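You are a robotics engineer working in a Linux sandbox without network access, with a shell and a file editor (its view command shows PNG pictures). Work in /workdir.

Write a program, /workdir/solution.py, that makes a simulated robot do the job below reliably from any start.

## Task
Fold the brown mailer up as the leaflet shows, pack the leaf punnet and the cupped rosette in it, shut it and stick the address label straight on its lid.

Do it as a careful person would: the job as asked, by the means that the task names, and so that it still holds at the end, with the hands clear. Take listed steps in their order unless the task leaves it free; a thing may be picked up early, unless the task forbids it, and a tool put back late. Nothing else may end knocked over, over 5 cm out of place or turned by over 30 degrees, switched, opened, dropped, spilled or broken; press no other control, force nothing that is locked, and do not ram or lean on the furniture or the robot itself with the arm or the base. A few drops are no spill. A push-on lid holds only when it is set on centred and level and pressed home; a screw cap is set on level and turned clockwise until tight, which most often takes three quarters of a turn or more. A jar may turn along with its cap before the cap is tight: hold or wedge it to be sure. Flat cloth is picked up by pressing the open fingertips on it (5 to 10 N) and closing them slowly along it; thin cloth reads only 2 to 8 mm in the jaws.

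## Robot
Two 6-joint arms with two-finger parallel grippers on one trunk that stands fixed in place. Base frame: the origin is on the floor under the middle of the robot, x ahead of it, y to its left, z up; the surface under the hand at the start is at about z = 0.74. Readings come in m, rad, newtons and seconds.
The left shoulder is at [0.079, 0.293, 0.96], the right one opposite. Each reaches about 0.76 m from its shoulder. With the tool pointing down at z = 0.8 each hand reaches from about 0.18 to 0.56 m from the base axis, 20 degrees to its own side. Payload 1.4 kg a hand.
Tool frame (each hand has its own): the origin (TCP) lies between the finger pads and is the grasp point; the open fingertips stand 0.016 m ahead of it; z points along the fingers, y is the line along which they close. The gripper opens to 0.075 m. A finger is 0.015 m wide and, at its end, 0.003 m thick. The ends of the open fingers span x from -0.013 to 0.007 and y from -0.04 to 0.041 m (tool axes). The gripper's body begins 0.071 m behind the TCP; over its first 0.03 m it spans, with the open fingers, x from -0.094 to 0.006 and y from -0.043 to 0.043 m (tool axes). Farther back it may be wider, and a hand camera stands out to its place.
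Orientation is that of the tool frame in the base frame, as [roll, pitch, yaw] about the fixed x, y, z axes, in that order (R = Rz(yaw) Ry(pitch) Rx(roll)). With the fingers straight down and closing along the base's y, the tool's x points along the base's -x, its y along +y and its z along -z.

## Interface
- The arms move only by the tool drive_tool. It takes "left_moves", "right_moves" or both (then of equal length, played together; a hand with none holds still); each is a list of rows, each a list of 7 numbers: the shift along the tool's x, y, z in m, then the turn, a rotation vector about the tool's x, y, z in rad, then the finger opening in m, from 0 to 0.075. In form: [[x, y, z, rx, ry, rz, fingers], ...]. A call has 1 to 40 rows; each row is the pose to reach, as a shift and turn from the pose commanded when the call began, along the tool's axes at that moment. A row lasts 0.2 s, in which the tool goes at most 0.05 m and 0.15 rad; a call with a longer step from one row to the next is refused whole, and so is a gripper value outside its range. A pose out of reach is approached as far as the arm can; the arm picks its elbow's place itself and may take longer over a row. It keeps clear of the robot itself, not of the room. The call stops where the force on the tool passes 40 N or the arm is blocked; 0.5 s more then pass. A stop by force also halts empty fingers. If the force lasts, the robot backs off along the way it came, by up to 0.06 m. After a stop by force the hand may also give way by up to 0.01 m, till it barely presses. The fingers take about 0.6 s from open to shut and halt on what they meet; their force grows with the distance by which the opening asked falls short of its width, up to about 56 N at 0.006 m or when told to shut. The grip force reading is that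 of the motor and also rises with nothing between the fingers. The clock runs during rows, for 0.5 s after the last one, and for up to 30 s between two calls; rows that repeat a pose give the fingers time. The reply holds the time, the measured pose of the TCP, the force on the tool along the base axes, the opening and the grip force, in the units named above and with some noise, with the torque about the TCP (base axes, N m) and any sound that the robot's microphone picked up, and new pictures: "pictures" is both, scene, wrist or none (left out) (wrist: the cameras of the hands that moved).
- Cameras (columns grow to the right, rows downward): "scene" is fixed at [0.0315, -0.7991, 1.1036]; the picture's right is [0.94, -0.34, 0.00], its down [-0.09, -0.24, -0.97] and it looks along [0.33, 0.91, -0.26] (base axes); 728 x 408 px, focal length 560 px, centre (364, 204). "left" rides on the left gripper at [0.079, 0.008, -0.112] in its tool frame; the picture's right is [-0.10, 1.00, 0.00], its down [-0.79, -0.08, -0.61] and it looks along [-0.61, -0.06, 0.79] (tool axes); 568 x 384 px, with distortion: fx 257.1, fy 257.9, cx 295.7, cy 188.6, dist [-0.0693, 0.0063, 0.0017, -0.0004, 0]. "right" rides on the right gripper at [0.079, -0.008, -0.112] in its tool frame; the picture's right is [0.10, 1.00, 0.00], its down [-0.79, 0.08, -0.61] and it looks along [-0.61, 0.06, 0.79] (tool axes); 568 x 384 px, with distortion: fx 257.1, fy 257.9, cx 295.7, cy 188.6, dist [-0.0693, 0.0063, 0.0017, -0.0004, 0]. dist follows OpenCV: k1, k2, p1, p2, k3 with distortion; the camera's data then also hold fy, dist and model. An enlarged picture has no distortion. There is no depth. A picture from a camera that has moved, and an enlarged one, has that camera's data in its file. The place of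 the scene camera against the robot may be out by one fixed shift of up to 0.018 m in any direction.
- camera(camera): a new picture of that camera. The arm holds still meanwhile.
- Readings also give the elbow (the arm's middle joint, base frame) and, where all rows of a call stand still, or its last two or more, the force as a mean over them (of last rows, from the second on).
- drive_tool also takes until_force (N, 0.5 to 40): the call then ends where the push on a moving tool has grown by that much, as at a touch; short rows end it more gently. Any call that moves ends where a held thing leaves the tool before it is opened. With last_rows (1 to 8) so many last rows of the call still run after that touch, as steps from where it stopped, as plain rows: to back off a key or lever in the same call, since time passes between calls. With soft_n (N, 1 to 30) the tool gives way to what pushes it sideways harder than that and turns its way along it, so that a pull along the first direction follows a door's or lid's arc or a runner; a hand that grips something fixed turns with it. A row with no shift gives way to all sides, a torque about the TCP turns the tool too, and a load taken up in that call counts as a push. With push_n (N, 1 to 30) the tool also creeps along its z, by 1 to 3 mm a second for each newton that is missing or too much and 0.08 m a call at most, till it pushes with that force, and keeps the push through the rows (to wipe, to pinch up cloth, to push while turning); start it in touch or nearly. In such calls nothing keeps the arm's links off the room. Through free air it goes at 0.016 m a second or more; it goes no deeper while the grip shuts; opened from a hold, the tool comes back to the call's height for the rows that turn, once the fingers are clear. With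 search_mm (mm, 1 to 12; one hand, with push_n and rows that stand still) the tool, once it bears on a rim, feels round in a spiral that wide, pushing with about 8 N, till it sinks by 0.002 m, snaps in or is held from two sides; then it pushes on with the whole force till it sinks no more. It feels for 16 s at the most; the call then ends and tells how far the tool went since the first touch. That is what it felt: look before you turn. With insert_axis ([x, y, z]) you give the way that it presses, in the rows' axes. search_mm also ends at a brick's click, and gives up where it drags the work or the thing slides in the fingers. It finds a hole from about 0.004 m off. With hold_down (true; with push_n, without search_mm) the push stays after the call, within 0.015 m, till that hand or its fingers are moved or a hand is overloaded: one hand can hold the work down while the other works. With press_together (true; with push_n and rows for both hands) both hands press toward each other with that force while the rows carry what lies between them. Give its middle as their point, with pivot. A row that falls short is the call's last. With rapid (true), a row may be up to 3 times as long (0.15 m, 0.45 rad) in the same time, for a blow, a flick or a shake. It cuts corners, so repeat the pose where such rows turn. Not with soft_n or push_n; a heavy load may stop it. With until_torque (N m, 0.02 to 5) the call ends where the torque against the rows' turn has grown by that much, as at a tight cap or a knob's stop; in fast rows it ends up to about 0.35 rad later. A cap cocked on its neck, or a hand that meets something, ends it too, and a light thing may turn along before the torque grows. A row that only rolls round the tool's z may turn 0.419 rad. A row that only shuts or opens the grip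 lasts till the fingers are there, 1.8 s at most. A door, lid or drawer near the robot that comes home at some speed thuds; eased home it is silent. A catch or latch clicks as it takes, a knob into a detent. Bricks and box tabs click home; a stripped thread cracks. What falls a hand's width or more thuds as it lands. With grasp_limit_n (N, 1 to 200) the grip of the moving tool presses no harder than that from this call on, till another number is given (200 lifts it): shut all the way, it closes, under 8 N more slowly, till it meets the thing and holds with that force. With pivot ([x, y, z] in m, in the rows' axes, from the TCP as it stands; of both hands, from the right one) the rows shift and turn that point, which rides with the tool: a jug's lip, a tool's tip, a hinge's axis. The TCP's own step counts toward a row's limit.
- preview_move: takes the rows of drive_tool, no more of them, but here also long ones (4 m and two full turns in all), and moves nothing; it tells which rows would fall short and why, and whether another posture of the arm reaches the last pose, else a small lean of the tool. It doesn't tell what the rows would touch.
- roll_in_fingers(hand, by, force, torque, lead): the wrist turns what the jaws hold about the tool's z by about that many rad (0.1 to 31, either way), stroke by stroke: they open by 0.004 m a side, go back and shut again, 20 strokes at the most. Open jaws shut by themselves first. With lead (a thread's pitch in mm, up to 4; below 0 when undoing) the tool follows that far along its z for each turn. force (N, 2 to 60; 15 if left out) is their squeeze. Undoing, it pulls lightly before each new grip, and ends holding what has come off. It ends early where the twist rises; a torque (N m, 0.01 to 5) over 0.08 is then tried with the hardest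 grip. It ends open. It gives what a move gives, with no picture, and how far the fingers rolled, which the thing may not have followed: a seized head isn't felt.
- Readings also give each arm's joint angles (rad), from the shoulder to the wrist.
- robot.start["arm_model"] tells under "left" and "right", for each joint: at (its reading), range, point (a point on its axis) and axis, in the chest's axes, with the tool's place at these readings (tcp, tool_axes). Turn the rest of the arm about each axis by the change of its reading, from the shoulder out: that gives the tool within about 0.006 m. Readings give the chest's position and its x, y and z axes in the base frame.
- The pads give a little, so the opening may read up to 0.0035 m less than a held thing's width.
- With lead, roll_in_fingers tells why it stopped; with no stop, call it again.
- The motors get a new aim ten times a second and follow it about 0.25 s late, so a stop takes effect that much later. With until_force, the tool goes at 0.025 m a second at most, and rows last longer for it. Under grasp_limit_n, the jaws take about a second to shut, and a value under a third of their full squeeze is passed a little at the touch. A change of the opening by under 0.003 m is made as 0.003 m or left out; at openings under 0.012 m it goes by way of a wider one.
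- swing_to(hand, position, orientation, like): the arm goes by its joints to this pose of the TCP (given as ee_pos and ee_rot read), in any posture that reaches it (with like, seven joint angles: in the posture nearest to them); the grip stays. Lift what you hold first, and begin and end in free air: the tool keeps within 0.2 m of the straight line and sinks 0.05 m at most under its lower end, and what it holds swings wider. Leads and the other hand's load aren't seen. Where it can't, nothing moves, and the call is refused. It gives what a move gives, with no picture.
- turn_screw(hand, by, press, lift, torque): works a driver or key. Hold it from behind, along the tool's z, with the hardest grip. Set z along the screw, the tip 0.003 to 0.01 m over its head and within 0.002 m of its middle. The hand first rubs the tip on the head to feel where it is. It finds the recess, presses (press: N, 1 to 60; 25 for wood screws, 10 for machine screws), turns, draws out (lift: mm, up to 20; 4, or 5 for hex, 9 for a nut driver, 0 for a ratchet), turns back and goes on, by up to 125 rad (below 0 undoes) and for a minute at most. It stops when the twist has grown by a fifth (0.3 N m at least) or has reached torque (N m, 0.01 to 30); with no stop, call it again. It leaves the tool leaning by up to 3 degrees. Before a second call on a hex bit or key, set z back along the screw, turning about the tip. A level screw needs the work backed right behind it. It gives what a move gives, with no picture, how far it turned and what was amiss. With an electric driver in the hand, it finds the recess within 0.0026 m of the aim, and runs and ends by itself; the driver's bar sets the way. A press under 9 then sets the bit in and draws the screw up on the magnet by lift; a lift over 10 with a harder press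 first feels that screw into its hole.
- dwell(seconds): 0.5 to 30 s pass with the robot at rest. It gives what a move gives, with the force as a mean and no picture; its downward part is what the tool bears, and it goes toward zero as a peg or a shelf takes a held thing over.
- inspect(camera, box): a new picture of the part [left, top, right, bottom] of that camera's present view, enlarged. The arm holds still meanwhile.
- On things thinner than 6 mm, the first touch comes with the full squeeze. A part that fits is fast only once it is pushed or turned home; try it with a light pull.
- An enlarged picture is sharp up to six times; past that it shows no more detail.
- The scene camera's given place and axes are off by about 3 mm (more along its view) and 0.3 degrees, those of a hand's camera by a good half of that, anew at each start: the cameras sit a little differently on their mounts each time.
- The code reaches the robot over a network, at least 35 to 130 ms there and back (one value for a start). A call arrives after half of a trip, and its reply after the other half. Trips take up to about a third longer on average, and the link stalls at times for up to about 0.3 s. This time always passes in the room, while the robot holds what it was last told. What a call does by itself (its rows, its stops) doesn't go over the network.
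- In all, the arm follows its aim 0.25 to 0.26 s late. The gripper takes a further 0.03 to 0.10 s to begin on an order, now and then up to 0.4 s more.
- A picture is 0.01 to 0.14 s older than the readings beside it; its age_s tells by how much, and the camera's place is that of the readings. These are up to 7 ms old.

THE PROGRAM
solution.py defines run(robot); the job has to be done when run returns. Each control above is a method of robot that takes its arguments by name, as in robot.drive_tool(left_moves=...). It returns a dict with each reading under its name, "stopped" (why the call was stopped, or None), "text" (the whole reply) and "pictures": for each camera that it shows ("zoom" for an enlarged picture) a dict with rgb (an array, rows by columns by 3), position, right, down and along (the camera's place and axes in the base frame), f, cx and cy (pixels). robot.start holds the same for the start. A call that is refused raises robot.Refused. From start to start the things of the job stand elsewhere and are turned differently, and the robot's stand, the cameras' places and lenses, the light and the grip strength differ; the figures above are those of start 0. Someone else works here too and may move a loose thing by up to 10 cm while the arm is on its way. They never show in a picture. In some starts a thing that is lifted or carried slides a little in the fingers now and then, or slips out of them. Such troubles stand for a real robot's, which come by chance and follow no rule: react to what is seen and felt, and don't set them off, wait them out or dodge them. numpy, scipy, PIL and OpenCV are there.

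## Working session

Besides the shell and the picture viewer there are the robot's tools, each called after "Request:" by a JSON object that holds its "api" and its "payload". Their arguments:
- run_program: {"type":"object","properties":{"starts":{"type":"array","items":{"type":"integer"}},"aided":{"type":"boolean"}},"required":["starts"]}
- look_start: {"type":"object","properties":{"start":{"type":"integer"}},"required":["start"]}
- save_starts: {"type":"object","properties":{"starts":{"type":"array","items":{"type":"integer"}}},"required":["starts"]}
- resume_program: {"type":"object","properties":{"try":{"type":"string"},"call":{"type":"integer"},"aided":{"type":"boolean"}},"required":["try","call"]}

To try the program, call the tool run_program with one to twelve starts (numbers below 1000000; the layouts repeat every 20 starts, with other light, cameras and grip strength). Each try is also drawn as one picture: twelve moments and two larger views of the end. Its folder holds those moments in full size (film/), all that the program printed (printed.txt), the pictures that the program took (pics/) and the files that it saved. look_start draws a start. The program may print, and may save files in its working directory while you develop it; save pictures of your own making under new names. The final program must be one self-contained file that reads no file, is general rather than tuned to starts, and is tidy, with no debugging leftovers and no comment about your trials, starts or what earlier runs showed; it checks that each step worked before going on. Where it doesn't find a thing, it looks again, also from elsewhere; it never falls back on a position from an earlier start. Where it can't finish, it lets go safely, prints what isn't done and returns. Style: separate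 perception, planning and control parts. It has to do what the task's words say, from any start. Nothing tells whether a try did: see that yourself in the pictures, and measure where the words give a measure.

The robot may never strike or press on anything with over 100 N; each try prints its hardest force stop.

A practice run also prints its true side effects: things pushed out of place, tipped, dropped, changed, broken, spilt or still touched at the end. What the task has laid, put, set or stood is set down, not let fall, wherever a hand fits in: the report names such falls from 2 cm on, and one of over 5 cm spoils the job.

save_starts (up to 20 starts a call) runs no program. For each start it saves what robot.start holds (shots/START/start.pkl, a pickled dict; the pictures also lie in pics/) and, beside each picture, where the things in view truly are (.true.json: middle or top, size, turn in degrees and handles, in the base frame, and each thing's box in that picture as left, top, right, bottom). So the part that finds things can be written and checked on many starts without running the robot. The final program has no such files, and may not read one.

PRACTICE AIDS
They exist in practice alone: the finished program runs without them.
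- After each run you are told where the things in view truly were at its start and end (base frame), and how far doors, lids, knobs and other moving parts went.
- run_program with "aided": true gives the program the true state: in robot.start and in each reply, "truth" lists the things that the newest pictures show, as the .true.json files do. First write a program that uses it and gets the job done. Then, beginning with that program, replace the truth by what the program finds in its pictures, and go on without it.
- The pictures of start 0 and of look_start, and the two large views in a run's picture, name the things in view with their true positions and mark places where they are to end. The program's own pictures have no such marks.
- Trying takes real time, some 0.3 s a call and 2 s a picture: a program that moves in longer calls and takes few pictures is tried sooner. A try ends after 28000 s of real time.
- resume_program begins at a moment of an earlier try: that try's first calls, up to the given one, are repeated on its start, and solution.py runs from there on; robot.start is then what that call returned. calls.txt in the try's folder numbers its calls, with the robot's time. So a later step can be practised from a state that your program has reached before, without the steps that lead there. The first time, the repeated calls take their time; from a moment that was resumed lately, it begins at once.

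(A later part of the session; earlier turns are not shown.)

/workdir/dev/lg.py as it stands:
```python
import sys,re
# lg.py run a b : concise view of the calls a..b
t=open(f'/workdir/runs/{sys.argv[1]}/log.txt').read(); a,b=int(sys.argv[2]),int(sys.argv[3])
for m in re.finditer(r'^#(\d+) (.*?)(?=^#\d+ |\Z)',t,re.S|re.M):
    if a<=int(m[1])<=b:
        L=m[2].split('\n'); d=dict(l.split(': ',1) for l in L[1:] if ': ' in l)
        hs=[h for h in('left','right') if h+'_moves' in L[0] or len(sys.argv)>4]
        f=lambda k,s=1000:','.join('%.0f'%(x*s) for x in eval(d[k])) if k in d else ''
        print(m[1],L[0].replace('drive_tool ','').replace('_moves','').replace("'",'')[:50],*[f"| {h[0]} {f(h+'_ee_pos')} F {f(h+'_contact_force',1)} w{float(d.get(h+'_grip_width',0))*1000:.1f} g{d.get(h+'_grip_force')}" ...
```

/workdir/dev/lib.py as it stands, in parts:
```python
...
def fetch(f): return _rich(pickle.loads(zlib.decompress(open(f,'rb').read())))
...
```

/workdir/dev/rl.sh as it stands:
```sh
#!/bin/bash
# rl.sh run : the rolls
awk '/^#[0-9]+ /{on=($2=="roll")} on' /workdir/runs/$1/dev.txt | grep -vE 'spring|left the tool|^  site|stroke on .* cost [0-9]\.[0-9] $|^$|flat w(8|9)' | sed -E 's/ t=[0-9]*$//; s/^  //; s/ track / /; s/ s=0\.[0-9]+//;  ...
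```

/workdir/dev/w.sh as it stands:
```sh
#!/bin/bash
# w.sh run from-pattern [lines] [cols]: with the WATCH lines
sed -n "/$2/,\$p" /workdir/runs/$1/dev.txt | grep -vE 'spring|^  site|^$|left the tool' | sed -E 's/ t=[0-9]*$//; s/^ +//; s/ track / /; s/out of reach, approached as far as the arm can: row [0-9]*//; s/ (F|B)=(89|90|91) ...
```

```bash
cd /workdir/dev; for s in 23 24 25 27 33 34 35 36 37 38 39; do echo -n "$s: "; python3 lg.py 114_start$s 150 900 | grep 'grasp_limit_n: 45' | sed -E 's/^([0-9]+) .*(w[0-9.]+ g[0-9.]+).*/\1:\2/' | tr '\n' '|' | cut -c1-200; echo; done; for s in 25 38; do echo == $s; ./rl.sh 114_start$s | cut -c1-1500; done
```

```text
23: 315:w8.5 g41.2|322:w8.5 g40.9|329:w8.5 g41.2|437:w8.7 g40.4|444:w8.7 g40.6|

24: 344:w8.6 g43.7|470:w8.6 g38.9|477:w8.6 g43.5|

25: 330:w8.5 g37.9|337:w8.2 g41.5|344:w8.2 g39.0|376:w8.5 g39.0|383:w8.5 g41.9|390:w8.2 g42.7|422:w8.5 g38.1|429:w8.2 g43.6|436:w8.2 g42.2|468:w8.5 g38.7|475:w8.5 g39.2|482:w8.5 g43.3|513:w8.5 g38.4|520:w

27: 327:w8.5 g43.5|334:w8.5 g42.7|341:w8.5 g43.0|383:w8.5 g42.7|390:w8.5 g42.2|397:w8.5 g42.7|433:w8.8 g41.5|440:w8.5 g42.7|447:w8.5 g42.5|570:w8.8 g42.3|578:w8.8 g42.1|605:w8.8 g42.0|

33: 317:w8.9 g42.2|324:w8.6 g42.4|331:w8.6 g41.5|474:w8.4 g41.5|481:w8.6 g41.8|488:w8.6 g41.3|

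34: 337:w8.6 g38.7|344:w8.6 g40.6|351:w8.6 g40.8|466:w8.8 g40.0|473:w8.8 g39.1|

35: 325:w8.4 g40.6|332:w8.8 g39.0|339:w8.8 g44.6|456:w8.8 g39.2|

36: 
37: 335:w8.7 g40.8|342:w8.7 g41.6|349:w8.7 g40.7|460:w8.5 g41.5|467:w8.7 g42.0|474:w8.7 g41.6|

38: 369:w8.5 g39.2|376:w8.2 g40.6|383:w8.2 g40.8|473:w8.5 g40.0|480:w8.5 g40.0|487:w8.5 g43.4|519:w8.5 g40.2|526:w8.5 g40.3|533:w8.5 g41.6|564:w8.5 g40.4|571:w8.5 g39.5|578:w8.5 g39.5|

39: 402:w8.6 g43.4|409:w8.6 g38.2|416:w8.6 g45.0|526:w8.4 g38.6|533:w8.6 g40.6|

== 25
#297 roll left
#363 roll left~   #367 -137,-5,-2 / -131,-8,-2 lag -1,3,7 w54 F=89 B=76 L=4 lo=91 lt=41 li=72 (397 -47 -0 -79.9)~   #369 -132,-4,-1 / -131,-8,-2 lag 1,3,2 w46 F=89 B=76 L=4 lt=42 li=75 lfe=105 (397 -47 -0 -79.9)~   #371 -201,-6,-4 / -198,-6,-3 lag -0,-0,0 w46 F=89 B=76 L?4 lt=47 (397 -47 -0 -79.9)~   #373 -202,-6,-4 / -198,-5,-3 lag -7,-1,-3 w35 F=89 B=77 L?4 lt=58 li=109 (397 -47 -0 -79.9)~   #375 -201,-5,-3 / -197,-5,-2 lag 4,-0,1 w18 F=89 B=77 L?4 lt=57 li=112 (397 -47 0 -79.9)~   #399 -77,-8,70 / -80,-10,65 lag 2,2,7 w0 F=89 B=77 L=4 lo=52 lt=42 li=76 (397 -46 0 -79.7)~   #401 -79,-23,100 / -80,-25,100 lag -0,2,1 w0 F=89 B=77 L?5 lo=52 lt=41 li=72 (397 -46 0 -79.7)~#409 l3 F=89 B=77 L=4 lo?52 lt=41 li=72 (397 -46 0 -79.8)
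#409 roll left~   #413 -138,-4,-2 / -131,-8,-2 lag -1,4,8 w54 F=89 B=77 L=4 lo=91 lt=41 li=72 (397 -46 -0 -79.7)~   #415 -134,-4,-1 / -131,-8,-2 lag 1,4,3 w46 F=89 B=77 L=4 lo=91 lt=41 li=73 lfe=106 (397 -46 0 -79.8)~   #417 -201,-6,-4 / -198,-6,-3 lag -0,0,0 w46 F=89 B=77 L?4 lt=46 (397 -46 -0 -79.8)~   #419 -202,-5,-4 / -198,-5,-3 lag -4,0,-3 w35 F=89 B=77 L?4 lt=58 li=105 (397 -47 -0 -79.8)~   #421 -200,-5,-2 / -197,-5,-2 lag 3,-0,0 w18 F=89 B=77 L?4 lt=60 li=110 (397 -47 0 -79.8)~   #445 -78,-10,70 / -80,-10,65 lag 1,0,5 w0 F=89 B=78 L?4 lo=53 lt=42 li=75 (397 -46 -0 -79.7)~   #447 -78,-23,100 / -80,-25,100 lag 1,2,1 w0 F=89 B=78 L?4 lo=52 lt=41 li=72 (397 -46 0 -79.7)~#455 l3 F=89 B=78 L=4 lo?52 lt=41 li=72 (397 -46 0 -79.7)
#455 roll left~   #459 -138,-4,-2 / -131,-8,-2 lag -1,3,8 w55 F=89 B=78 L=4 lo=91 lt=41 li=72 (397 -46 -0 -79.7)~   #461 -132,-4,-1 / -131,-8,-2 lag 1,3,2 w47 F=89 B=78 L=4 lo=91 lt=42 li=74 lfe=107 (398 -46 0 -79.9)~   #463 -202,-7,-5 / -198,-6,-3 lag -1,-1,-3 w44 F=89 B=78 L?4 lt=48 (398 -46 0 -79.9)~   #465 -202,-6,-4 / -198,-5,-3 lag -9,-1,-4 w36 F=89 B=78 L?4 lt=58 li=110 (398 -46 0 -79.8)~   #467 -201,-4,-0 / -197,-5,-2 lag 1,1,-1 w18 F=89 B=78 L?4 lt=60 li=110 (398 -46 0 -79.8)~   #491 -79,-10,70 / -80,-10,65 lag 0,0,5 w0 F=89 B?79 L=4 lo=53 lt=42 li=76 (398 -46 0 -79.8)~   #493 -79,-22,101 / -80,-25,100 lag 1,3,1 w0 F=89 B=79 L?4 lo=52 lt=41 li=72 (398 -46 0 -79.7)~#501 l3 F=89 B=79 L=4 lo?52 lt=41 li=72 (398 -46 0 -79.7)
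#501 roll left~   #504 -138,-4,-2 / -131,-8,-2 lag -1,4,8 w54 F=89 B=79 L=4 lo=91 lt=41 li=72 (398 -46 -0 -79.8)~   #506 -134,-4,-1 / -131,-8,-2 lag 1,4,3 w46 F=89 B=79 L=4 lo=91 lt=42 li=74 lfe=107 (398 -46 -0 -79.9)~   #508 -201,-6,-5 / -198,-6,-3 lag -1,0,-0 w46 F=89 B=79 L=4 lt=47 (398 -46 0 -79.8)~   #510 -201,-5,-3 / -198,-5,-3 lag -4,-0,-3 w36 F=89 B=79 L?4 lt=57 li=105 (398 -46 0 -79.8)~   #512 -200,-4,-3 / -197,-5,-2 lag 3,2,0 w18 F=89 B=79 L?4 lt=60 li=109 (398 -46 0 -79.9)~   #536 -78,-10,70 / -80,-10,65 lag 1,-0,5 w0 F=89 B?79 L=4 lo=52 lt=42 li=76 (398 -46 0 -79.7)~   #538 -78,-22,100 / -80,-25,100 lag 0,3,0 w0 F=89 B=79 L?4 lo=52 lt=41 li=72 (398 -46 0 -79.7)~#546 l3 F=89 B=79 L=4 lo?52 lt=41 li=72 (398 -46 0 -79.7)
#546 roll left~   #549 -138,-4,-2 / -131,-8,-2 lag -1,4,8 w54 F=89 B=79 L=4 lo=91 lt=41 li=72 (398 -46 0 -79.8)~   #551 -133,-4,-1 / -131,-8,-2 lag 1,4,2 w46 F=89 B=79 L=4 lo=91 lt=42 li=74 lfe=108 (398 -46 0 -79.8)~   #553 -201,-5,-4 / -198,-6,-3 lag -0,1,0 w46 F=89 B=79 L=4 lt=47 (398 -46 0 -79.8)~   #555 -201,-5,-3 / -198,-5,-3 lag -9,-0,-4 w35 F=89 B=79 L?4 lt=61 li=108 (399 -46 0 -79.8)~   #557 -200,-5,-3 / -197,-5,-2 lag 3,-0,1 w18 F=89 B=79 L?4 lt=62 li=108 (399 -46 0 -79.8)~   #581 -77,-8,71 / -80,-10,65 lag 2,1,6 w0 F=89 B=80 L=4 lo=52 lt=42 li=76 (398 -46 0 -79.4)~   #583 -79,-23,100 / -80,-25,100 lag -0,2,0 w0 F=89 B=80 L?4 lo=52 lt=41 li=72 (399 -45 0 -79.4)~#591 l3 F=89 B=80 L=4 lo?52 lt=41 li=72 (398 -45 0 -79.6)~TROUBLE the left wall did not work
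== 38
#337 roll right
#402 roll right~#402 bring left (378 60 -85)~!! 404 FORCE~#417 r4 F=89 B=77 L=5 ro?50 rt=38 ri=72 (343 117 0 -91.0)
#417 roll right~#417 bring left (378 60 -85)~#425 l3 F=50 B?80 L=6 ro?50 rt=38 ri=72 (350 118 0 -92.8)~   #430 -47,-63,41 / -48,-49,33 lag 5,18,7 w7 F=74 B=80 L=6 ro?50 rt?38 ri=72 (350 117 -0 -90.2)~TROUBLE the front wall is not between the fingers~#444 l5 F=49 B=80 L=6 ro=50 rt=38 ri=72 (352 118 0 -91.8)
#448 roll right~#448 bring left (390 60 -85)~   #452 -47,-55,43 / -48,-49,33 lag 7,24,10 w3 F=84 B=80 L=6 ro?50 rt?39 ri=72 (347 112 0 -91.6)~#460 r2 F=89 B=80 L=6 ro?50 rt?31 ri?77 (378 62 0 -85.0)~   #464 136,-6,-3 / 131,-8,-2 lag 1,1,5 w54 F=89 B=80 L=6 ro=90 rt=38 ri=72 (378 62 -0 -84.7)~   #466 132,-7,-2 / 131,-8,-2 lag -2,1,1 w46 F=89 B=80 L=6 rt=41 ri=76 (378 63 0 -84.6)~   #468 204,-8,-3 / 198,-6,-3 lag 1,-3,-4 w46 F=89 B=80 L?6 rt=47 (378 63 0 -84.6)~   #470 202,-8,-2 / 198,-5,-3 lag 6,-3,-4 w36 F=88 B=80 L?6 rt=55 ri=111 (378 63 0 -84.6)~   #472 202,-6,-0 / 197,-5,-2 lag -3,-1,-2 w18 F=88 B=80 L?6 rt=59 ri=111 (378 63 0 -84.6)~   #496 79,-11,69 / 80,-10,65 lag -2,-0,4 w0 F=88 B?80 L=6 ro=51 rt=40 ri=78 (379 62 0 -84.7)~   #498 78,-21,105 / 80,-25,100 lag -3,4,5 w0 F=88 B?80 L?5 ro=51 rt=38 ri=72 (379 62 0 -84.7)~#506 r3 F=88 B=80 L=6 ro?50 rt?39 ri=72 (379 62 0 -84.8)
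#506 roll right~   #510 135,-7,-4 / 131,-8,-2 lag 1,1,5 w54 F=88 B=80 L=6 ro=90 rt=38 ri=72 (379 62 -0 -84.7)~   #512 131,-7,-2 / 131,-8,-2 lag -2,1,1 w46 F=88 B=80 L=6 rt=41 ri=77 (379 62 -0 -84.5)~   #514 203,-9,-3 / 198,-6,-3 lag 0,-3,-3 w46 F=88 B=80 L?5 rt=47 (379 63 0 -84.5)~   #516 203,-9,-2 / 198,-5,-3 lag 6,-4,-4 w38 F=88 B=80 L?5 rt=54 ri=111 (379 63 0 -84.5)~   #518 203,-7,-0 / 197,-5,-2 lag -3,-2,-2 w18 F=88 B=80 L?5 rt=59 ri=112 (379 62 -0 -84.5)~   #542 79,-10,69 / 80,-10,65 lag -2,-0,4 w0 F=88 B?80 L=6 ro=50 rt=41 ri=78 (379 62 0 -84.6)~   #544 79,-23,101 / 80,-25,100 lag -2,2,2 w0 F=88 B?80 L?6 ro=50 rt=38 ri=72 (379 62 0 -84.6)~#552 r3 F=88 B=80 L=6 ro?50 rt?39 ri=72 (379 62 0 -84.6)
#552 roll right~   #555 134,-7,-3 / 131,-8,-2 lag 1,1,5 w54 F=88 B=80 L=6 ro=90 rt=38 ri=72 (380 62 -0 -84.5)~   #557 130,-7,-2 / 131,-8,-2 lag -2,1,1 w46 F=88 B=80 L=6 rt=41 ri=77 (380 63 0 -84.5)~   #559 204,-8,-4 / 198,-6,-3 lag 1,-3,-4 w46 F=88 B=80 L?6 rt=48 (380 63 0 -84.4)~   #561 203,-9,-3 / 198,-5,-3 lag 6,-4,-5 w36 F=88 B=80 L?6 rt=56 ri=111 (380 63 0 -84.4)~   #563 203,-6,-0 / 197,-5,-2 lag -3,-1,-1 w18 F=88 B=80 L?6 rt=59 ri=111 (380 63 0 -84.4)~   #587 79,-10,68 / 80,-10,65 lag -2,-1,4 w0 F=87 B?80 L=6 ro=50 rt=41 ri=78 (380 63 0 -84.5)~   #589 79,-22,101 / 80,-25,100 lag -2,2,2 w0 F=88 B?80 L?6 ro=50 rt=38 ri=72 (380 63 0 -84.5)~#597 r3 F=87 B=80 L=6 ro?50 rt?39 ri=72 (380 63 0 -84.6)~TROUBLE the right wall did not work
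```

```bash
cd /workdir/dev; ./w.sh 114_start25 'fold_sides' 75 140 | grep -v 'stroke on' | cut -c1-125 | head -52; echo; ./w.sh 114_start38 'fold_sides' 75 140 | grep -v 'stroke on'| head -44
```

```text
#203 fold_sides 
#206 set_ear left back
#206 bring right (390 -40 -85)
#210 48,-60,42 / 48,-49,33 lag -10,16,11 w5 F=78 B=87 L=6 lbe?-13 rbe=-13 (339 3 0 -87.7)
TROUBLE the front wall is not between the fingers
#219 l2 s=0.52 F=50 B=86 L=6 lbe=-13 rbe?-13 (345 1 0 -85.1) | 1.0 0.4 -0.5 -0.3°   
#223 set_ear left back
#223 bring right (403 -40 -80)
#226 49,-60,43 / 48,-49,33 lag -10,18,11 w5 F=78 B=85 L=6 lbe?-13 rbe=-13 (341 6 0 -88.5)
#237 l2 s=0.52 B=84 L=6 lbe?-13 rbe=-13 (394 -46 0 -80.3) | -0.0 -1.1 -0.5 -0.0°   
#245 -110,63,-11 / -112,63,-12 lag 0,-1,1 w38 B=84 L?6 lbe=-10 rbe=-13 (394 -46 0 -80.3)
#247 -66,80,-2 / -106,78,-2 lag -1,15,1 w26 B=106 L=4 lbe=8 rbe=-13 (393 -46 0 -80.3)
#250 -56,83,-1 / -104,77,-2 lag 4,10,5 w13 B=100 L=4 lbe=8 rbe=-13 (393 -46 0 -80.3)
#252 -123,108,15 / -110,104,-45 lag 2,-0,2 w38 L?4 lbe=8 rbe=-13 (391 -45 0 -78.8)
#259 l3 s=0.54 L=4 lbe?10 rbe=-13 (391 -45 0 -79.1) | -1.0 -0.2 -0.6 0.1°   
#259 set_ear left back
#266 -113,64,-11 / -112,63,-12 lag 0,0,2 w38 L?4 lbe=8 rbe=-13 (391 -45 0 -79.1)
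#268 -103,76,-3 / -106,78,-2 lag 0,5,0 w26 B=84 L=4 lbe=130 rbe=-13 (391 -45 0 -79.1)
#271 -101,78,-2 / -104,77,-2 lag 0,6,2 w13 B=87 L=4 lbe=158 rbe=-13 (392 -45 0 -79.4)
#273 -107,106,-48 / -110,104,-45 lag 1,0,3 w38 L?4 rbe=-13 (392 -45 0 -79.4)
#278 l2 s=0.55 L=4 rbe=-13 (392 -45 0 -79.3) | -0.3 0.1 -0.5 -0.1°   
#278 set_ear left front
#285 -112,-63,-11 / -112,-63,-12 lag 0,1,1 w38 L?4 rbe=-13 (392 -45 0 -79.4)
#287 -104,-79,-4 / -106,-78,-2 lag 2,-1,1 w26 B=88 L?4 lfe=136 rbe=-13 (393 -45 0 -79.9)
#290 -105,-79,-2 / -104,-77,-2 lag 4,-2,2 w14 B=88 L?4 lfe=160 rbe=-13 (393 -45 0 -79.9)
#292 -106,-107,-46 / -110,-104,-45 lag 2,4,3 w38 B?88 L?4 rbe=-13 (393 -45 0 -80.0)
#297 l3 s=0.54 B=88 L=4 rbe=-13 (393 -45 0 -79.9) | 0.6 0.1 -1.1 -0.1°   
#297 roll left
#297 straighten_lid left
#302 -37,197,8 / -35,192,2 lag -3,11,5 w0 B=75 L=4 rbe=-13 (393 -45 0 -80.0)
#304 -33,191,68 / -35,200,35 lag 2,1,3 w0 B=75 L=4 rbe=-13 (393 -45 0 -80.0)
#309 l3 s=0.55 B=75 L=4 rbe=-13 (393 -45 0 -80.0) | -0.2 0.3 -1.1 -0.0°   
#314 -207,-33,-17 / -203,-34,-9 lag -2,-3,-0 w0 F=73 B=75 L?4 rbe=-10 (395 -46 14 -79.5) tilt u0 v15
#318 -199,-11,-3 / -191,-8,-3 lag 13,1,8 w0 B?75 L=4 lo=90 lt=7 li=6 rbe=-10 (397 -47 0 -80.5)
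#320 -208,-10,-6 / -192,-8,-3 lag 19,2,7 w66 B?75 L=4 lo=90 lt=32 li=12 rbe=-10 (397 -47 0 -80.5)
#322 -206,-9,-4 / -198,-8,-3 lag 8,2,1 w66 B=75 L=4 lo=88 lt=79 li=16 rbe?-13 (397 -47 -0 -80.4)
#324 -204,-9,-5 / -198,-6,-3 lag 6,0,1 w59 B=75 L?4 lo=88 lt=75 li=52 rbe?-13 (397 -47 0 -80.4)
#326 -197,-9,-3 / -198,-5,-3 lag 1,0,2 w36 B=75 L?5 lt=72 rbe?-13 (397 -47 0 -80.5)
#329 -196,-8,-3 / -197,-5,-2 lag 5,0,4 w16 B=75 L?4 lt=66 li=105 rbe?-13 (397 -47 -0 -80.4)
flat w8.5 moved 3.1 calls 1
flat w8.2 moved 0.9 calls 1
flat w8.2 moved -0.0 calls 1
#353 -77,-12,70 / -80,-10,65 lag 1,1,6 w0 B=76 L?4 lo=53 lt=42 li=75 rbe=-10 (397 -47 0 -79.8)
#355 -78,-26,101 / -80,-25,100 lag 0,2,2 w0 B=76 L?4 lo=52 lt=41 li=72 rbe=-10 (397 -47 0 -79.9)
#363 l3 s=0.55 B=76 L=4 lo?52 lt=41 li=72 rbe=-10 (397 -47 0 -79.9) | -0.4 0.4 -1.5 0.2°  
#363 roll left
#367 -137,-5,-2 / -131,-8,-2 lag -1,3,7 w54 B=76 L=4 lo=91 lt=41 li=72 rbe?-13 (397 -47 -0 -79.9)
#369 -132,-4,-1 / -131,-8,-2 lag 1,3,2 w46 B=76 L=4 lt=42 li=75 lfe=105 rbe?-13 (397 -47 -0 -79.9)
#371 -201,-6,-4 / -198,-6,-3 lag -0,-0,0 w46 B=76 L?4 lt=47 rbe?-13 (397 -47 -0 -79.9)
#373 -202,-6,-4 / -198,-5,-3 lag -7,-1,-3 w35 B=77 L?4 lt=58 li=109 rbe?-13 (397 -47 -0 -79.9)
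#375 -201,-5,-3 / -197,-5,-2 lag 4,-0,1 w18 B=77 L?4 lt=57 li=112 rbe?-13 (397 -47 0 -79.9)
flat w8.5 moved 1.1 calls 1

#260 fold_sides 
#263 set_ear right back
#263 bring left (353 100 -90)
#267 -45,-54,44 / -48,-49,33 lag 7,10,12 w3 F=85 B=86 L=7 lbe=-14 rbe?-14 (316 78 0 -84.1)
#278 r2 s=0.50 B=85 L=7 lbe=-14 rbe?-14 (347 108 0 -89.7) | 1.3 1.7 -0.4 -0.2°   
#287 114,63,-15 / 112,63,-12 lag -0,-0,0 w38 B=85 L?7 lbe=-14 rbe=-11 (347 109 0 -89.8)
#289 67,83,-2 / 106,78,-2 lag -2,9,4 w26 B=108 L=6 lbe=-14 rbe=8 (345 110 0 -90.4)
#292 57,80,-4 / 104,77,-2 lag -5,11,4 w14 B=96 L=6 lbe=-14 rbe=8 (345 110 0 -90.5)
#294 128,108,10 / 110,104,-45 lag -2,2,2 w38 B?89 L?6 lbe=-14 rbe=8 (344 111 -0 -91.0)
#301 r3 s=0.49 L=6 lbe=-14 rbe?10 (345 111 -0 -90.9) | 0.3 0.8 -1.1 -0.1°   
#301 set_ear right back
#308 114,63,-10 / 112,63,-12 lag 0,-2,0 w38 L?6 lbe=-14 rbe=8 (345 111 0 -90.8)
#310 100,74,-4 / 106,78,-2 lag 2,5,-3 w25 B=88 L=6 lbe?-14 rbe=127 (345 113 0 -90.2)
#313 97,76,-1 / 104,77,-2 lag 1,8,-1 w13 L=6 lbe?-14 rbe=157 (345 114 -0 -89.7)
#315 105,106,-49 / 110,104,-45 lag -0,1,2 w38 B?89 L?6 lbe=-14 (344 113 0 -90.5)
#318 r2 s=0.48 L=6 lbe=-14 (344 113 0 -90.5) | 0.0 0.9 -0.5 -0.2°   
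#318 set_ear right front
#327 112,-63,-13 / 112,-63,-12 lag -0,-2,0 w38 L?7 lbe=-14 (344 113 0 -90.5)
#329 102,-80,-4 / 106,-78,-2 lag -2,-1,2 w26 B=88 L?6 lbe=-14 rfe=137 (347 115 0 -88.6)
#332 104,-79,-3 / 104,-77,-2 lag -3,-2,2 w14 B=88 L?6 lbe=-14 rfe=160 (346 115 -0 -89.6)
#334 105,-105,-48 / 110,-104,-45 lag -1,3,1 w38 B?88 L?6 lbe=-14 (346 115 -0 -89.6)
#337 r2 s=0.51 B=88 L=6 lbe=-14 (346 115 0 -89.7) | 2.1 1.9 -0.2 -0.1°   
#337 roll right
#337 straighten_lid right
#342 38,197,7 / 35,192,2 lag 2,9,3 w0 B=75 L=6 lbe=-14 (346 115 -0 -89.7)
#344 35,190,68 / 35,200,35 lag -1,-1,-0 w0 B=75 L=6 lbe=-14 (346 115 0 -89.6)
#349 r3 s=0.52 B=75 L=6 lbe=-14 (346 115 0 -89.7) | 3.3 1.6 -0.6 -0.1°   
#354 191,-22,-52 / 203,-34,-9 lag 4,-1,-5 w0 F=76 B=75 L?6 li=3 lbe=-14 (344 101 27 -89.6) tilt u-6 v13
#358 196,-5,-4 / 191,-8,-3 lag -8,-1,5 w0 F=88 B?75 L?6 lbe=-14 ro=87 rt=7 ri=6 (344 118 -0 -89.9)
#360 204,-3,-6 / 192,-8,-3 lag -17,1,5 w66 F=88 B?75 L=6 lbe?-14 ro=90 rt=29 ri=12 (344 118 -0 -89.9)
#362 201,-3,-4 / 198,-8,-3 lag -8,1,-1 w66 F=88 B=75 L?6 lbe?-14 ro=90 rt=67 ri=30 (344 118 -0 -90.1)
#364 200,-2,-3 / 198,-6,-3 lag -4,-1,-1 w60 F=88 B=75 L?6 lbe?-14 ro=87 rt=73 ri=58 (344 118 -0 -90.1)
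#366 196,-1,-2 / 198,-5,-3 lag -2,-0,1 w36 F=88 B=75 L?6 lbe?-14 rt=72 (344 118 -0 -90.1)
#368 196,-0,-1 / 197,-5,-2 lag -8,-0,4 w18 B=75 L?6 lbe?-14 rt=68 ri=100 (343 118 -0 -90.3)
flat w8.5 moved -5.6 calls 1
flat w8.2 moved -0.4 calls 1
flat w8.2 moved 0.4 calls 1
#392 79,-5,68 / 80,-10,65 lag -1,-2,3 w0 B?77 L?5 lbe=-14 ro=50 rt=41 ri=77 (343 118 -0 -90.8)
#394 79,-18,100 / 80,-25,100 lag -1,1,1 w0 B?77 L?5 lbe=-14 ro=50 rt=38 ri=72 (343 118 0 -90.8)
#402 r3 s=0.53 B=77 L=5 lbe=-14 ro?50 rt=38 ri=72 (343 118 0 -90.9) | -0.0 1.2 -1.3 -0.2° 
#402 roll right
#402 bring left (378 60 -85)
!! 404 FORCE at 57 N 
TROUBLE a move was stopped: FORCE at 57 N 
```

```bash
cd /workdir/dev; for r in ../runs/114_* ../runs/109_*; do awk -v R=$(basename $r) '/^#[0-9]+ /{on=($2=="set_ear" && $4=="back"); n=0} on && /^     #/ && /\/ -?(112,63|106,78)/ {print R, $0}' $r/dev.txt | sed -E 's/ +#/ #/; s/ \([0-9-]+ .*//; s/ \/ [^ ]+//; s/ (l|r)(o|t|i|fe)[=?][0-9-]+//g; s/ L[=?][0-9-]+//; s/ F[=?][0-9]+//; s/_start/ /' | paste - - | sed -E 's/\t[0-9]+ [0-9]+ #[0-9]+/ ->/' | cut -c1-150; done
```

```text
114 23 #262 -113,62,-14 lag -1,0,-0 w38 B=83 lbe=-13 rbe=-13 -> -99,77,-2 lag -1,1,-4 w25 B=92 lbe=139 rbe=-13
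114 23 #376 114,62,-9 lag 3,-4,-0 w38 B=89 rbe=-13 -> 102,76,-4 lag 3,-0,-2 w26 B=91 rbe=127
114 24 #256 -112,63,-13 lag -1,-0,0 w38 B=81 lbe=-5 rbe=-9 -> -64,86,-1 lag 3,13,6 w25 B=105 lbe=10 rbe=-9
114 24 #281 -114,62,-13 lag -1,1,-0 w38 B=86 lbe=10 rbe=-9 -> -102,73,-4 lag -1,4,-3 w26 B=82 lbe=130 rbe=-9
114 24 #393 112,62,-10 lag -2,-2,-1 w38 B=89 rbe=-7 -> 102,76,-5 lag 0,2,-2 w26 B=91 rbe=130
114 25 #245 -110,63,-11 lag 0,-1,1 w38 B=84 lbe=-10 rbe=-13 -> -66,80,-2 lag -1,15,1 w26 B=106 lbe=8 rbe=-13
114 25 #266 -113,64,-11 lag 0,0,2 w38 B=89 lbe=8 rbe=-13 -> -103,76,-3 lag 0,5,0 w26 B=84 lbe=130 rbe=-13
114 27 #239 112,64,-12 lag 1,-1,0 w38 B=80 -> 66,80,-3 lag 0,16,-1 w26 B=101 rbe=13
114 27 #258 111,62,-13 lag 0,0,-0 w39 B=85 rbe=13 -> 103,75,-3 lag -0,6,-1 w25 B=79 rbe=136
114 27 #495 -112,64,-14 lag 1,1,1 w38 B=89 -> -103,76,-2 lag 2,3,-2 w26 B=90 lbe=134
114 33 #242 111,64,-14 lag -2,0,1 w38 B=84 lbe=-13 rbe=-10 -> 67,81,-2 lag 0,15,2 w25 B=104 lbe=-13 rbe=10
114 33 #265 112,62,-14 lag -0,1,0 w38 B=88 lbe=-13 rbe=11 -> 101,75,-3 lag 2,8,0 w26 B=79 lbe?-13 rbe=130
114 33 #402 -111,65,-13 lag -0,-1,2 w38 B=89 lbe=-9 rw?3 -> -101,76,-3 lag -2,2,-3 w26 B=91 lbe=131 rw?3
114 34 #256 111,65,-13 lag -0,-1,2 w38 B=83 lbe=-15 rbe=-11 -> 64,83,-3 lag -2,13,4 w26 B=108 lbe=-15 rbe=6
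114 34 #274 114,63,-13 lag -0,0,0 w39 B=89 lbe=-15 rbe=7 -> 100,76,-3 lag 1,6,-0 w26 B=84 lbe=-15 rbe=128
114 34 #401 -113,61,-13 lag -1,-2,-3 w38 B=89 lbe=-11 -> -100,74,-3 lag -1,4,-4 w27 B=89 lbe=135
114 35 #240 113,63,-12 lag -0,-0,-0 w38 B=84 lbe=-15 rbe=-13 -> 65,79,-1 lag -2,19,2 w26 B=101 lbe=-15 rbe=14
114 35 #262 112,62,-10 lag 1,-1,0 w39 B=89 lbe=-15 rbe=13 -> 104,74,-3 lag -2,7,-0 w25 B=83 lbe?-15 rbe=137
114 35 #391 -109,64,-16 lag 1,1,1 w37 B=89 lbe=-12 -> -102,75,-2 lag -0,4,-3 w26 B=90 lbe=135
114 36 #254 -111,61,-13 lag -1,-2,-2 w38 B=83 lbe=-8 rbe=-13 -> -68,81,-3 lag 3,9,2 w25 B=103 lbe=10 rbe=-13
114 36 #277 -112,62,-12 lag -0,-1,-0 w38 B=102 lbe=11 rbe=-13 -> -67,77,-1 lag 1,22,5 w25 B=102 lbe=11 rbe=-13
114 36 #295 -112,62,-12 lag -0,0,-0 w38 B=104 lbe=9 rbe=-13 -> -69,73,-3 lag -1,21,4 w26 B=107 lbe=9 rbe=-13
114 36 #316 -106,64,-22 lag 1,2,3 w38 B=105 lbe=8 rbe=-13 -> -69,77,-2 lag 4,18,8 w25 B=104 lbe=11 rbe=-13
114 37 #248 113,63,-13 lag -0,-1,0 w38 B=85 lbe=-15 rbe=-12 -> 67,82,-2 lag -0,18,4 w25 B=101 lbe=-15 rbe=13
114 37 #271 113,61,-11 lag 0,-1,-1 w38 B=90 lbe=-15 rbe=12 -> 102,71,-3 lag 1,6,-3 w26 B=84 lbe?-15 rbe=130
114 37 #396 -115,59,-10 lag -2,-1,-3 w38 B=89 lbe=-15 -> -99,72,-4 lag -3,4,-5 w26 B=90 lbe=132
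114 38 #287 114,63,-15 lag -0,-0,0 w38 B=85 lbe=-14 rbe=-11 -> 67,83,-2 lag -2,9,4 w26 B=108 lbe=-14 rbe=8
114 38 #308 114,63,-10 lag 0,-2,0 w38 B=89 lbe=-14 rbe=8 -> 100,74,-4 lag 2,5,-3 w25 B=88 lbe?-14 rbe=127
114 39 #300 -111,64,-14 lag 0,-0,0 w38 B=79 lbe=-6 rbe=-10 -> -64,85,-2 lag 2,11,4 w25 B=105 lbe=9 rbe=-10
114 39 #321 -110,64,-14 lag 1,2,2 w38 B=86 lbe=9 rbe=-10 -> -100,75,-2 lag -2,7,-2 w26 B=83 lbe=129 rbe=-10
114 39 #461 111,63,-12 lag -0,-0,1 w38 B=89 rbe=-10 -> 103,77,-3 lag 1,1,-1 w26 B=91 rbe=132
```

```bash
cd /workdir/dev; for r in ../runs/109_*; do echo $(basename $r) $(grep -E 'spring (left|right) back ear' $r/dev.txt | sed -E 's/.*spring (.)[a-z]* back ear top ([0-9]+) rest ([0-9-]+).*/\1:\3/'); done; diff <(sed -n '/^def fold_ear/,/^def side_key/p' ../src_old17/g_folds.py) <(sed -n '/^def fold_ear/,/^def side_key/p' ../src/g_folds.py); python3 lg.py 114_start35 232 246 | cut -c1-100; cat q14.py
```

```text
109_start0 l:94 r:1 r:93
109_start1 r:93
109_start10 l:95 r:-0 r:91
109_start11 l:95
109_start12 l:97 r:93
109_start13 r:94
109_start2 l:93
109_start4 r:95
109_start5
109_start6 l:15 l:97 r:-2 r:-2 r:92
109_start7 r:94
109_start9 r:91 l:96
12,13c12,13
<     sweep = [key(*stage, push=2) for stage in ((0, 37, 14, 38), (28, 39, 19, 38), (50, 38, 24, 38), (75, 35, 27, 39),
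<                                                (100, 31, 29, 36)) if stage[0] > start - 1]
---
>     sweep = [key(*stage, push=2) for stage in ((0, 30, 14, 38), (28, 30, 19, 38), (50, 30, 24, 38), (75, 30, 27, 35),
>                                                (100, 28, 29, 33)) if stage[0] > start - 1]
15c15
<     return [key(start, 62, 50, 38, -14), key(start, 37, 14, 38, -10), *sweep,
---
>     return [key(start, 62, 50, 38, -14), key(start, 32, 14, 38, -12, settle=True), *sweep,
232 {right: 40} | r 448,-63,889 F 0,0,1 w38.1 g0.0
233 {right: 9} | r 442,-84,799 F -2,-0,1 w38.1 g0.0
234 {right: 2} | r 445,-83,798 F -4,1,1 w38.1 g0.1
235 {right: 7} | r 432,-49,766 F -3,-1,1 w38.1 g0.0
236 {right: 2} | r 433,-48,765 F -3,-2,2 w38.1 g0.0
237 {right: 2} | r 435,-48,767 F 4,2,-1 w38.1 g0.1
238 {right: 2} | r 432,-48,767 F 4,1,-2 w38.1 g0.0
239 {right: 2} | r 434,-51,767 F 4,0,-2 w38.1 g0.1
240 inspect {camera: right, box: 4}
241 {right: 13} | r 412,-10,783 F -2,-4,2 w25.5 g0.1
242 inspect {camera: right, box: 4}
243 {right: 7} | r 409,-6,783 F 4,-0,-2 w14.3 g0.0
244 dwell {seconds: 12}
245 inspect {camera: right, box: 4}
246 {right: 14} | r 389,-65,812 F 2,1,-2 w38.8 g0.0
from lib import *
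import sys
run,call,side,wall=sys.argv[1:5]
rig,scene,*_=fetch(f'../runs/{run}/ck_{int(call):04d}.pkz')[1]
H=Hands(rig,scene); M=scene.mailer
S=H.plan(side,fold_ear(M,side,wall,148)); print(S.cost)
f3=lambda v:'%5.0f,%5.0f,%5.0f'%tuple(v)
for T,k in S.corners:
    B=inv(M.pose)@T
    P=inv(k.mailer.poses()[k.panel])@T
    a=rig[side]; q=inverse(side,T)
    print('%4.0f'%k.mailer.degrees(k.panel),'pt',f3(k.point*1000),'z',np.round(B[:3,2],2),'y',np.round(B[:3,1],2),'tip',f3(apply(B,k.tool)*1000),'q',np.round(q,2))
```

```bash
cd /workdir/dev; grep -H '!!' ../runs/114_*/dev.txt | sed -E 's/.*start([0-9]+).dev.txt: */\1 /; s/\(the readings.*//; s/out of reach, approached as far as the arm can//' | cut -c1-170; python3 lg.py 114_start38 400 406 b | cut -c1-150;  python3 lg.py 114_start27 380 385 b | cut -c1-150; python3 lg.py 114_start27 568 584 b | cut -c1-125
```

```text
24 !! 467 stopped in row 5 (right hand): the held thing left the tool; the commanded pose is now the measured one []
24 !! 546 stopped in row 2 (left hand): the held thing left the tool; the commanded pose is now the measured one []
24 !! 572 stopped in row 4 (right hand): the held thing left the tool; the commanded pose is now the measured one []
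24 !! 584 stopped in row 7 (left hand): the arm was blocked; the commanded pose is now the measured one []
25 !! 327 stopped in row 5 (left hand): the held thing left the tool; the commanded pose is now the measured one []
27 !! 221 stopped in row 16 (left hand): the held thing left the tool; the commanded pose is now the measured one []
27 !! 383 stopped in row 1 (left hand): the force on the tool passed its limit at 40 N 
27 !! 567 stopped in row 5 (left hand): the held thing left the tool; the commanded pose is now the measured one []
27 !! 572 stopped in row 1 (right hand): the force on the tool passed its limit at 40 N 
27 !! 575 None ["left hand : row 1 (row 1: the arm can't take that pose from this posture; short by 0.0 m and 0.052 rad)"]
27 !! 579 None ["left hand : row 1 (row 1: the arm can't take that pose from this posture; short by 0.0 m and 0.052 rad)"]
27 !! 583 None ['left hand : row 1 (row 1: the arm would meet the other arm; short by 0.006 m and 0.017 rad)']
27 !! 836 stopped in row 10 (left hand): the force on the tool passed its limit at 112 N 
33 !! 314 stopped in row 5 (right hand): the held thing left the tool; the commanded pose is now the measured one []
33 !! 471 stopped in row 5 (left hand): the held thing left the tool; the commanded pose is now the measured one []
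34 !! 334 stopped in row 5 (right hand): the held thing left the tool; the commanded pose is now the measured one []
34 !! 337 stopped in row 1 (left hand): the force on the tool passed its limit at 40 N 
34 !! 463 stopped in row 5 (left hand): the held thing left the tool; the commanded pose is now the measured one []
35 !! 452 stopped in row 5 (left hand): the held thing left the tool; the commanded pose is now the measured one []
35 !! 453 stopped in row 1 (left hand): the held thing left the tool; the commanded pose is now the measured one []
37 !! 331 stopped in row 5 (right hand): the held thing left the tool; the commanded pose is now the measured one []
37 !! 332 stopped in row 1 (right hand): the held thing left the tool; the commanded pose is now the measured one []
38 !! 404 stopped in row 3 (left hand): the force on the tool passed its limit at 57 N 
39 !! 278 stopped in row 16 (right hand): the held thing left the tool; the commanded pose is now the measured one []
39 !! 523 stopped in row 5 (right hand): the held thing left the tool; the commanded pose is now the measured one []
400 inspect {camera: right, box: 4} | l  F  w0.0 gNone | r  F  w0.0 gNone
401 inspect {camera: right, box: 4} | l  F  w0.0 gNone | r  F  w0.0 gNone
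402 inspect {camera: scene, box: 4} | l  F  w0.0 gNone | r  F  w0.0 gNone
403 {right: 21} | l 298,181,759 F -0,-0,10 w2.7 g12.1 | r 343,-386,1034 F 2,0,1 w0.0 g40.4
404 {left: 6} | l 299,179,759 F -1,-1,7 w2.7 g11.9 | r 343,-385,1034 F -0,0,-0 w0.0 g40.0 stopped in row 3 (left hand): the force on the tool passed i
405 {right: 5} | l 299,179,759 F -2,0,4 w2.7 g12.3 | r 344,-385,1034 F 1,0,-0 w0.0 g40.9
406 {right: 4, grasp_limit_n: 200} | l 299,179,759 F -1,1,4 w2.7 g11.9 | r 344,-385,1034 F -1,0,0 w26.9 g0.0
380 inspect {camera: right, box: 4} | l  F  w0.0 gNone | r  F  w0.0 gNone
381 {right: 5} | l 290,-6,794 F 0,-2,21 w2.4 g60.1 | r 360,-125,775 F -3,-2,2 w18.0 g0.8
382 inspect {camera: right, box: 4} | l  F  w0.0 gNone | r  F  w0.0 gNone
383 {right: 6, grasp_limit_n: 45} | l 292,-12,797 F -1,2,5 w2.4 g59.8 | r 361,-129,775 F -0,0,-2 w8.5 g42.7 stopped in row 1 (left hand): the force on
384 {right: 3, grasp_limit_n: 9} | l 292,-13,797 F -0,-0,2 w2.4 g59.5 | r 361,-128,775 F -0,-1,-0 w12.6 g0.5
385 {right: 8} | l 292,-13,797 F 1,-1,2 w2.4 g60.3 | r 361,-128,775 F -0,0,0 w9.2 g10.1
568 {left: 2, right: 2} | l 363,-107,774 F -2,3,0 w18.7 g0.4 | r 317,-231,782 F 0,-2,21 w2.0 g60.3
569 inspect {camera: left, box: 4} | l  F  w0.0 gNone | r  F  w0.0 gNone
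570 {left: 6, grasp_limit_n: 45} | l 363,-105,775 F -0,4,2 w8.8 g42.3 | r 317,-231,782 F 0,-0,20 w2.0 g59.7
571 {left: 3, grasp_limit_n: 9} | l 363,-105,775 F -3,3,0 w12.6 g0.0 | r 317,-231,782 F 1,-1,21 w2.0 g59.6
572 {left: 8} | l 363,-104,775 F -0,0,2 w8.8 g27.9 | r 318,-230,784 F -0,0,6 w2.0 g59.5 stopped in row 1 (right hand): the fo
573 {left: 8} | l 363,-102,773 F -3,3,19 w8.8 g27.3 | r 319,-230,785 F -0,-0,1 w2.0 g60.4
574 {left: 5} | l 365,-104,774 F -3,4,6 w8.8 g27.4 | r 319,-230,785 F -1,-1,2 w2.0 g59.8
575 {left: 4, grasp_limit_n: 200} | l 365,-104,775 F -0,-0,0 w12.9 g0.0 | r 319,-230,785 F -0,-0,2 w2.0 g59.6 left hand out o
576 swing_to {hand: left, position: 3, orientation: 3} | l 365,-104,775 F -1,-0,-0 w12.9 g0.1 | r 319,-230,785 F 0,0,3 w2.0 g
577 {left: 4} | l 370,-105,782 F 2,-3,0 w12.9 g0.5 | r 319,-230,785 F -1,-0,2 w2.0 g60.6
578 {left: 6, grasp_limit_n: 45} | l 369,-103,782 F 2,-5,1 w8.8 g42.1 | r 320,-230,785 F 0,-0,2 w2.0 g60.1
579 {left: 3, grasp_limit_n: 9} | l 368,-104,781 F -1,-0,-0 w12.9 g0.1 | r 320,-230,785 F -1,0,0 w2.0 g60.3 left hand out of 
580 swing_to {hand: left, position: 3, orientation: 3} | l 368,-104,781 F 0,0,1 w12.9 g0.0 | r 320,-230,785 F -1,1,2 w2.0 g60
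581 {left: 8} | l 368,-104,781 F 1,-1,1 w8.8 g29.7 | r 320,-230,785 F -0,-1,1 w2.0 g60.0
582 {left: 11} | l 364,-102,778 F -1,3,24 w8.8 g29.6 | r 320,-230,785 F 0,-1,1 w2.0 g60.4
583 {left: 5} | l 364,-103,778 F -0,3,22 w8.8 g29.8 | r 320,-230,785 F -1,-1,2 w2.0 g60.6 left hand out of reach, approached 
584 swing_to {hand: left, position: 3, orientation: 3} | l 367,-104,780 F -2,1,2 w8.8 g30.4 | r 320,-230,785 F -1,-1,3 w2.0 g
```

```bash
cd /workdir/dev; ./w.sh 114_start24 ' pack' 30 170; python3 lg.py 114_start24 562 590 | cut -c1-110 | grep -v inspect; ./w.sh 114_start39 ' pack' 24 170
```

```text
#499 pack 
#499 bring left (390 -20 -80)
#509 r2 s=0.54 (385 -17 1 -80.6) | 1.0 0.2 -0.6 0.1°  
#517 put_in rosette
#519 look rosette 0.03 r=0.55 (426 155 149) err -1.1 0.7 -24.2°
#522 l2 s=0.55 B?89 (383 -11 0 -82.4) | -0.7 0.4 -0.6 0.4°  
#526 look rosette 0.01 r=0.46 (426 155 -81) err -1.1 0.7 106.5°
#562 l5 s=0.38 (388 -45 0 -83.2) | -6.3 0.7 -0.6 -0.1° L-39 
#564 look rosette 0.03 r=0.01 (381 30 -86) err 0.9 11.9 -85.4°
#566 look rosette 0.27 r=0.16 (515 -54 -178) err 135.4 -71.6 -177.0°
#569 look rosette 0.01 r=-0.00 (530 -36 79) err 136.5 -44.7 122.9°
#571 look rosette 0.27 r=0.03 (458 255 -11) err 63.5 246.4 33.5°
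#575 look rosette 0.01 r=0.01 (448 255 166) err 92.6 332.8 165.1°
#577 look rosette 0.27 r=-0.00 (447 255 72) err 92.2 332.2 71.0°
#579 look rosette 0.01 r=0.01 (447 252 -100) err 92.0 330.0 -101.1°
#581 look rosette 0.27 r=0.04 (448 250 176) err 92.5 327.2 174.6°
#583 look rosette 0.01 r=0.02 (447 253 -99) err 91.9 330.3 -99.5°
!! 584 stopped in row 7 (left hand): the arm was blocked; the commanded pose is now the measured one []
TROUBLE the left arm was stopped on its way
#598 r5 s=0.09 (384 -133 4 -70.7) tilt u-1 v4 | -39.1 12.3 -2.9 -11.7° L-38 the mailer is not where it was expected
#607 r5 s=0.17 (387 -108 2 -53.2) tilt u-1 v3 | 17.3 -13.7 -2.6 -19.4° L-36 the mailer is not where it was expected
TROUBLE the mailer is lost
#607 end real 2771
563 {left: 9} | l 340,39,863 F 1,-3,-0 w74.6 g0.1
565 {left: 7} | l 344,41,940 F -0,0,-3 w74.6 g0.1
566 camera {camera: left}
567 {left: 21} | l 327,378,1027 F 0,-1,-1 w74.6 g0.1
568 {right: 23} | r 483,-9,905 F -1,-3,11 w27.6 g2.3
570 {left: 32} | l 402,366,941 F 1,-0,1 w74.6 g0.1
571 camera {camera: left}
572 {right: 22} | r 418,-67,914 F 0,-0,0 w26.9 g0.3 stopped in row 4 (right hand): the held thing left the too
573 {right: 18, left: 18} | l 401,365,940 F 1,0,-0 w74.6 g0.0 | r 342,-377,1035 F 2,-1,2 w26.9 g0.0
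574 {left: 7} | l 438,300,877 F 1,1,1 w74.6 g0.0
576 {left: 10} | l 311,294,945 F 2,0,3 w74.6 g0.1
577 camera {camera: left}
578 {left: 10} | l 427,298,876 F -4,-0,-1 w74.6 g0.0
580 {left: 9} | l 472,246,940 F -5,-0,-1 w74.6 g0.1
581 camera {camera: left}
582 {left: 9} | l 429,294,878 F 3,1,-1 w74.6 g0.1
584 {left: 9} | l 358,410,938 F 2,-1,1 w74.6 g0.0 stopped in row 7 (left hand): the arm was blocked; the comma
585 {left: 5} | l 361,409,938 F -0,-1,0 w74.6 g0.0
586 {left: 4, grasp_limit_n: 200} | l 361,409,938 F -0,0,-1 w74.6 g0.2
587 {left: 8} | l 345,403,977 F -1,-4,-3 w74.6 g0.1
588 {left: 34} | l 333,383,1029 F -0,1,-1 w74.6 g0.0
589 {right: 4} | r 341,-376,1034 F -1,-1,-0 w26.9 g0.1
590 {right: 15} | r 387,-67,930 F -3,-3,1 w26.9 g0.6
#555 pack 
#555 bring left (378 -60 -95)
#564 r2 s=0.55 (374 -63 0 -95.4) | -1.0 0.3 -0.6 -0.3°   
#572 put_in rosette
#574 look rosette 0.03 r=0.51 (372 268 -22) err 1.4 1.3 -75.7°
#577 l2 s=0.56 B?89 (374 -62 0 -95.3) | -1.6 1.0 -0.2 -0.3°   
#580 look rosette 0.01 r=0.46 (370 267 -61) err 0.1 1.0 -115.2°
#606 l2 s=0.55 (374 -61 -0 -95.3) | 0.3 0.4 0.2 -0.3°   
#609 look rosette 0.03 r=0.52 (386 -24 -124) err 0.3 1.0 172.2°
#609 put_in punnet
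#612 look punnet 0.03 r=-0.00 (390 130 -25) err -61.8 -78.9 -79.0°
#614 look punnet 0.27 r=0.22 (452 211 54) err 0.5 1.8 0.0°
#616 look punnet 0.01 r=0.18 (452 208 55) err 0.8 -1.2 0.7°
#619 l2 s=0.55 B?90 (374 -61 0 -95.3) | -1.8 0.9 -0.3 -0.3°   
#622 look punnet 0.01 r=0.21 (450 211 54) err -1.3 2.7 -0.2°
TROUBLE the punnet is not in the jaws
#640 r2 s=0.54 B?90 (374 -61 -0 -95.4) | -0.5 0.5 -0.1 -0.1°   
#644 put_in punnet
#646 look punnet 0.03 r=0.15 (459 204 54) err 5.9 -4.4 0.5°
#648 look punnet 0.27 r=0.26 (453 208 55) err 0.2 -0.7 0.5°
#650 look punnet 0.01 r=0.21 (452 207 54) err -0.5 -1.4 0.2°
#653 l2 s=0.54 (374 -61 0 -95.3) | -0.4 0.4 -0.2 -0.3°   
#657 look punnet 0.01 r=0.18 (455 210 54) err 3.6 -0.1 0.4°
#684 l2 s=0.54 (375 -63 -0 -95.5) | -0.2 0.6 0.0 -0.4°   
```

```bash
cd /workdir/dev; python3 lg.py 114_start24 526 562 | cut -c1-100 | grep -v inspect; python3 - <<'E'
from lib import *
import glob
ims=[]
for r,c in (('39',69),('39',580),('39',612),('39',614),('39',622),('39',648),('24',526),('24',564),('24',566)):
    fs=sorted(glob.glob(f'../runs/114_start{r}/lk_*.pkz')); f=min(fs,key=lambda f:abs(int(f[-8:-4])-c)); d=fetch(f); print(f[-11:],d[0])
    ims.append(cv2.resize(d[1][0].rgb[...,::-1],(355,240),interpolation=cv2.INTER_AREA))
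cv2.imwrite('/tmp/a.png',np.vstack([np.hstack(ims[k:k+3]) for k in (0,3,6)]))
E
```

```text
527 {left: 18} | l 412,180,804 F -3,-0,1 w74.9 g0.0
528 {left: 2} | l 418,173,806 F -3,1,0 w74.9 g0.0
529 {left: 2} | l 419,172,807 F 3,0,-2 w74.9 g0.0
530 {left: 2} | l 417,172,808 F 3,-0,-0 w74.9 g0.1
531 {left: 2} | l 417,173,807 F -2,0,0 w74.9 g0.0
532 {left: 8} | l 414,173,771 F -1,0,1 w74.9 g0.0
533 {left: 2} | l 413,173,769 F -3,0,1 w74.9 g0.1
534 {left: 2} | l 415,172,770 F 0,1,-1 w74.9 g0.2
535 {left: 2} | l 418,174,773 F -0,0,-1 w74.9 g0.1
536 {left: 10, grasp_limit_n: 3} | l 420,174,774 F 0,-0,-1 w46.8 g5.9
537 {left: 11} | l 418,175,833 F -0,1,-1 w46.8 g5.5
538 {left: 40} | l 325,25,864 F -0,1,1 w46.8 g5.6
539 {left: 5} | l 320,18,852 F 0,0,0 w46.8 g5.7
540 {left: 9} | l 367,28,839 F -3,3,1 w46.8 g5.5
541 {left: 2} | l 370,26,840 F 1,-4,1 w46.8 g5.6
542 {left: 2} | l 370,28,845 F 1,-3,-0 w46.8 g5.9
543 {left: 2} | l 369,32,844 F 2,-2,-0 w46.8 g5.4
544 {left: 15} | l 366,54,805 F -5,1,18 w46.8 g6.3
545 {left: 2} | l 369,52,800 F -3,2,16 w47.5 g10.6
546 {left: 2} | l 373,36,763 F -0,1,3 w39.4 g5.2 stopped in row 2 (left hand): the held thing left t
547 {left: 1, right: 1} | l 372,35,762 F 1,-2,8 w38.9 g3.0 | r 341,-378,1035 F 1,1,0 w26.9 g0.1
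548 {left: 2} | l 369,26,766 F -0,2,0 w35.5 g5.6
549 {left: 2} | l 366,26,768 F 1,-0,-2 w35.3 g4.0
550 {left: 8} | l 372,29,763 F -2,-0,7 w35.5 g5.3
551 {left: 4} | l 371,30,762 F -0,0,5 w41.5 g0.1
552 {left: 19} | l 317,26,847 F 2,-4,-1 w41.5 g0.1
553 {left: 4, grasp_limit_n: 200} | l 315,28,846 F 2,-3,-1 w74.6 g0.0
554 {left: 16} | l 335,58,960 F 0,-1,0 w74.6 g0.1
557 {left: 18} | l 363,89,890 F 1,-0,1 w74.6 g0.0
559 {left: 19} | l 330,-7,911 F -2,2,-0 w74.6 g0.0
561 {left: 36} | l 343,6,965 F 2,-3,-0 w74.6 g0.0
lk_0065.pkz board
lk_0580.pkz rosette
lk_0612.pkz punnet
lk_0614.pkz punnet
lk_0622.pkz punnet
lk_0648.pkz punnet
lk_0526.pkz rosette
lk_0564.pkz rosette
lk_0566.pkz rosette
```

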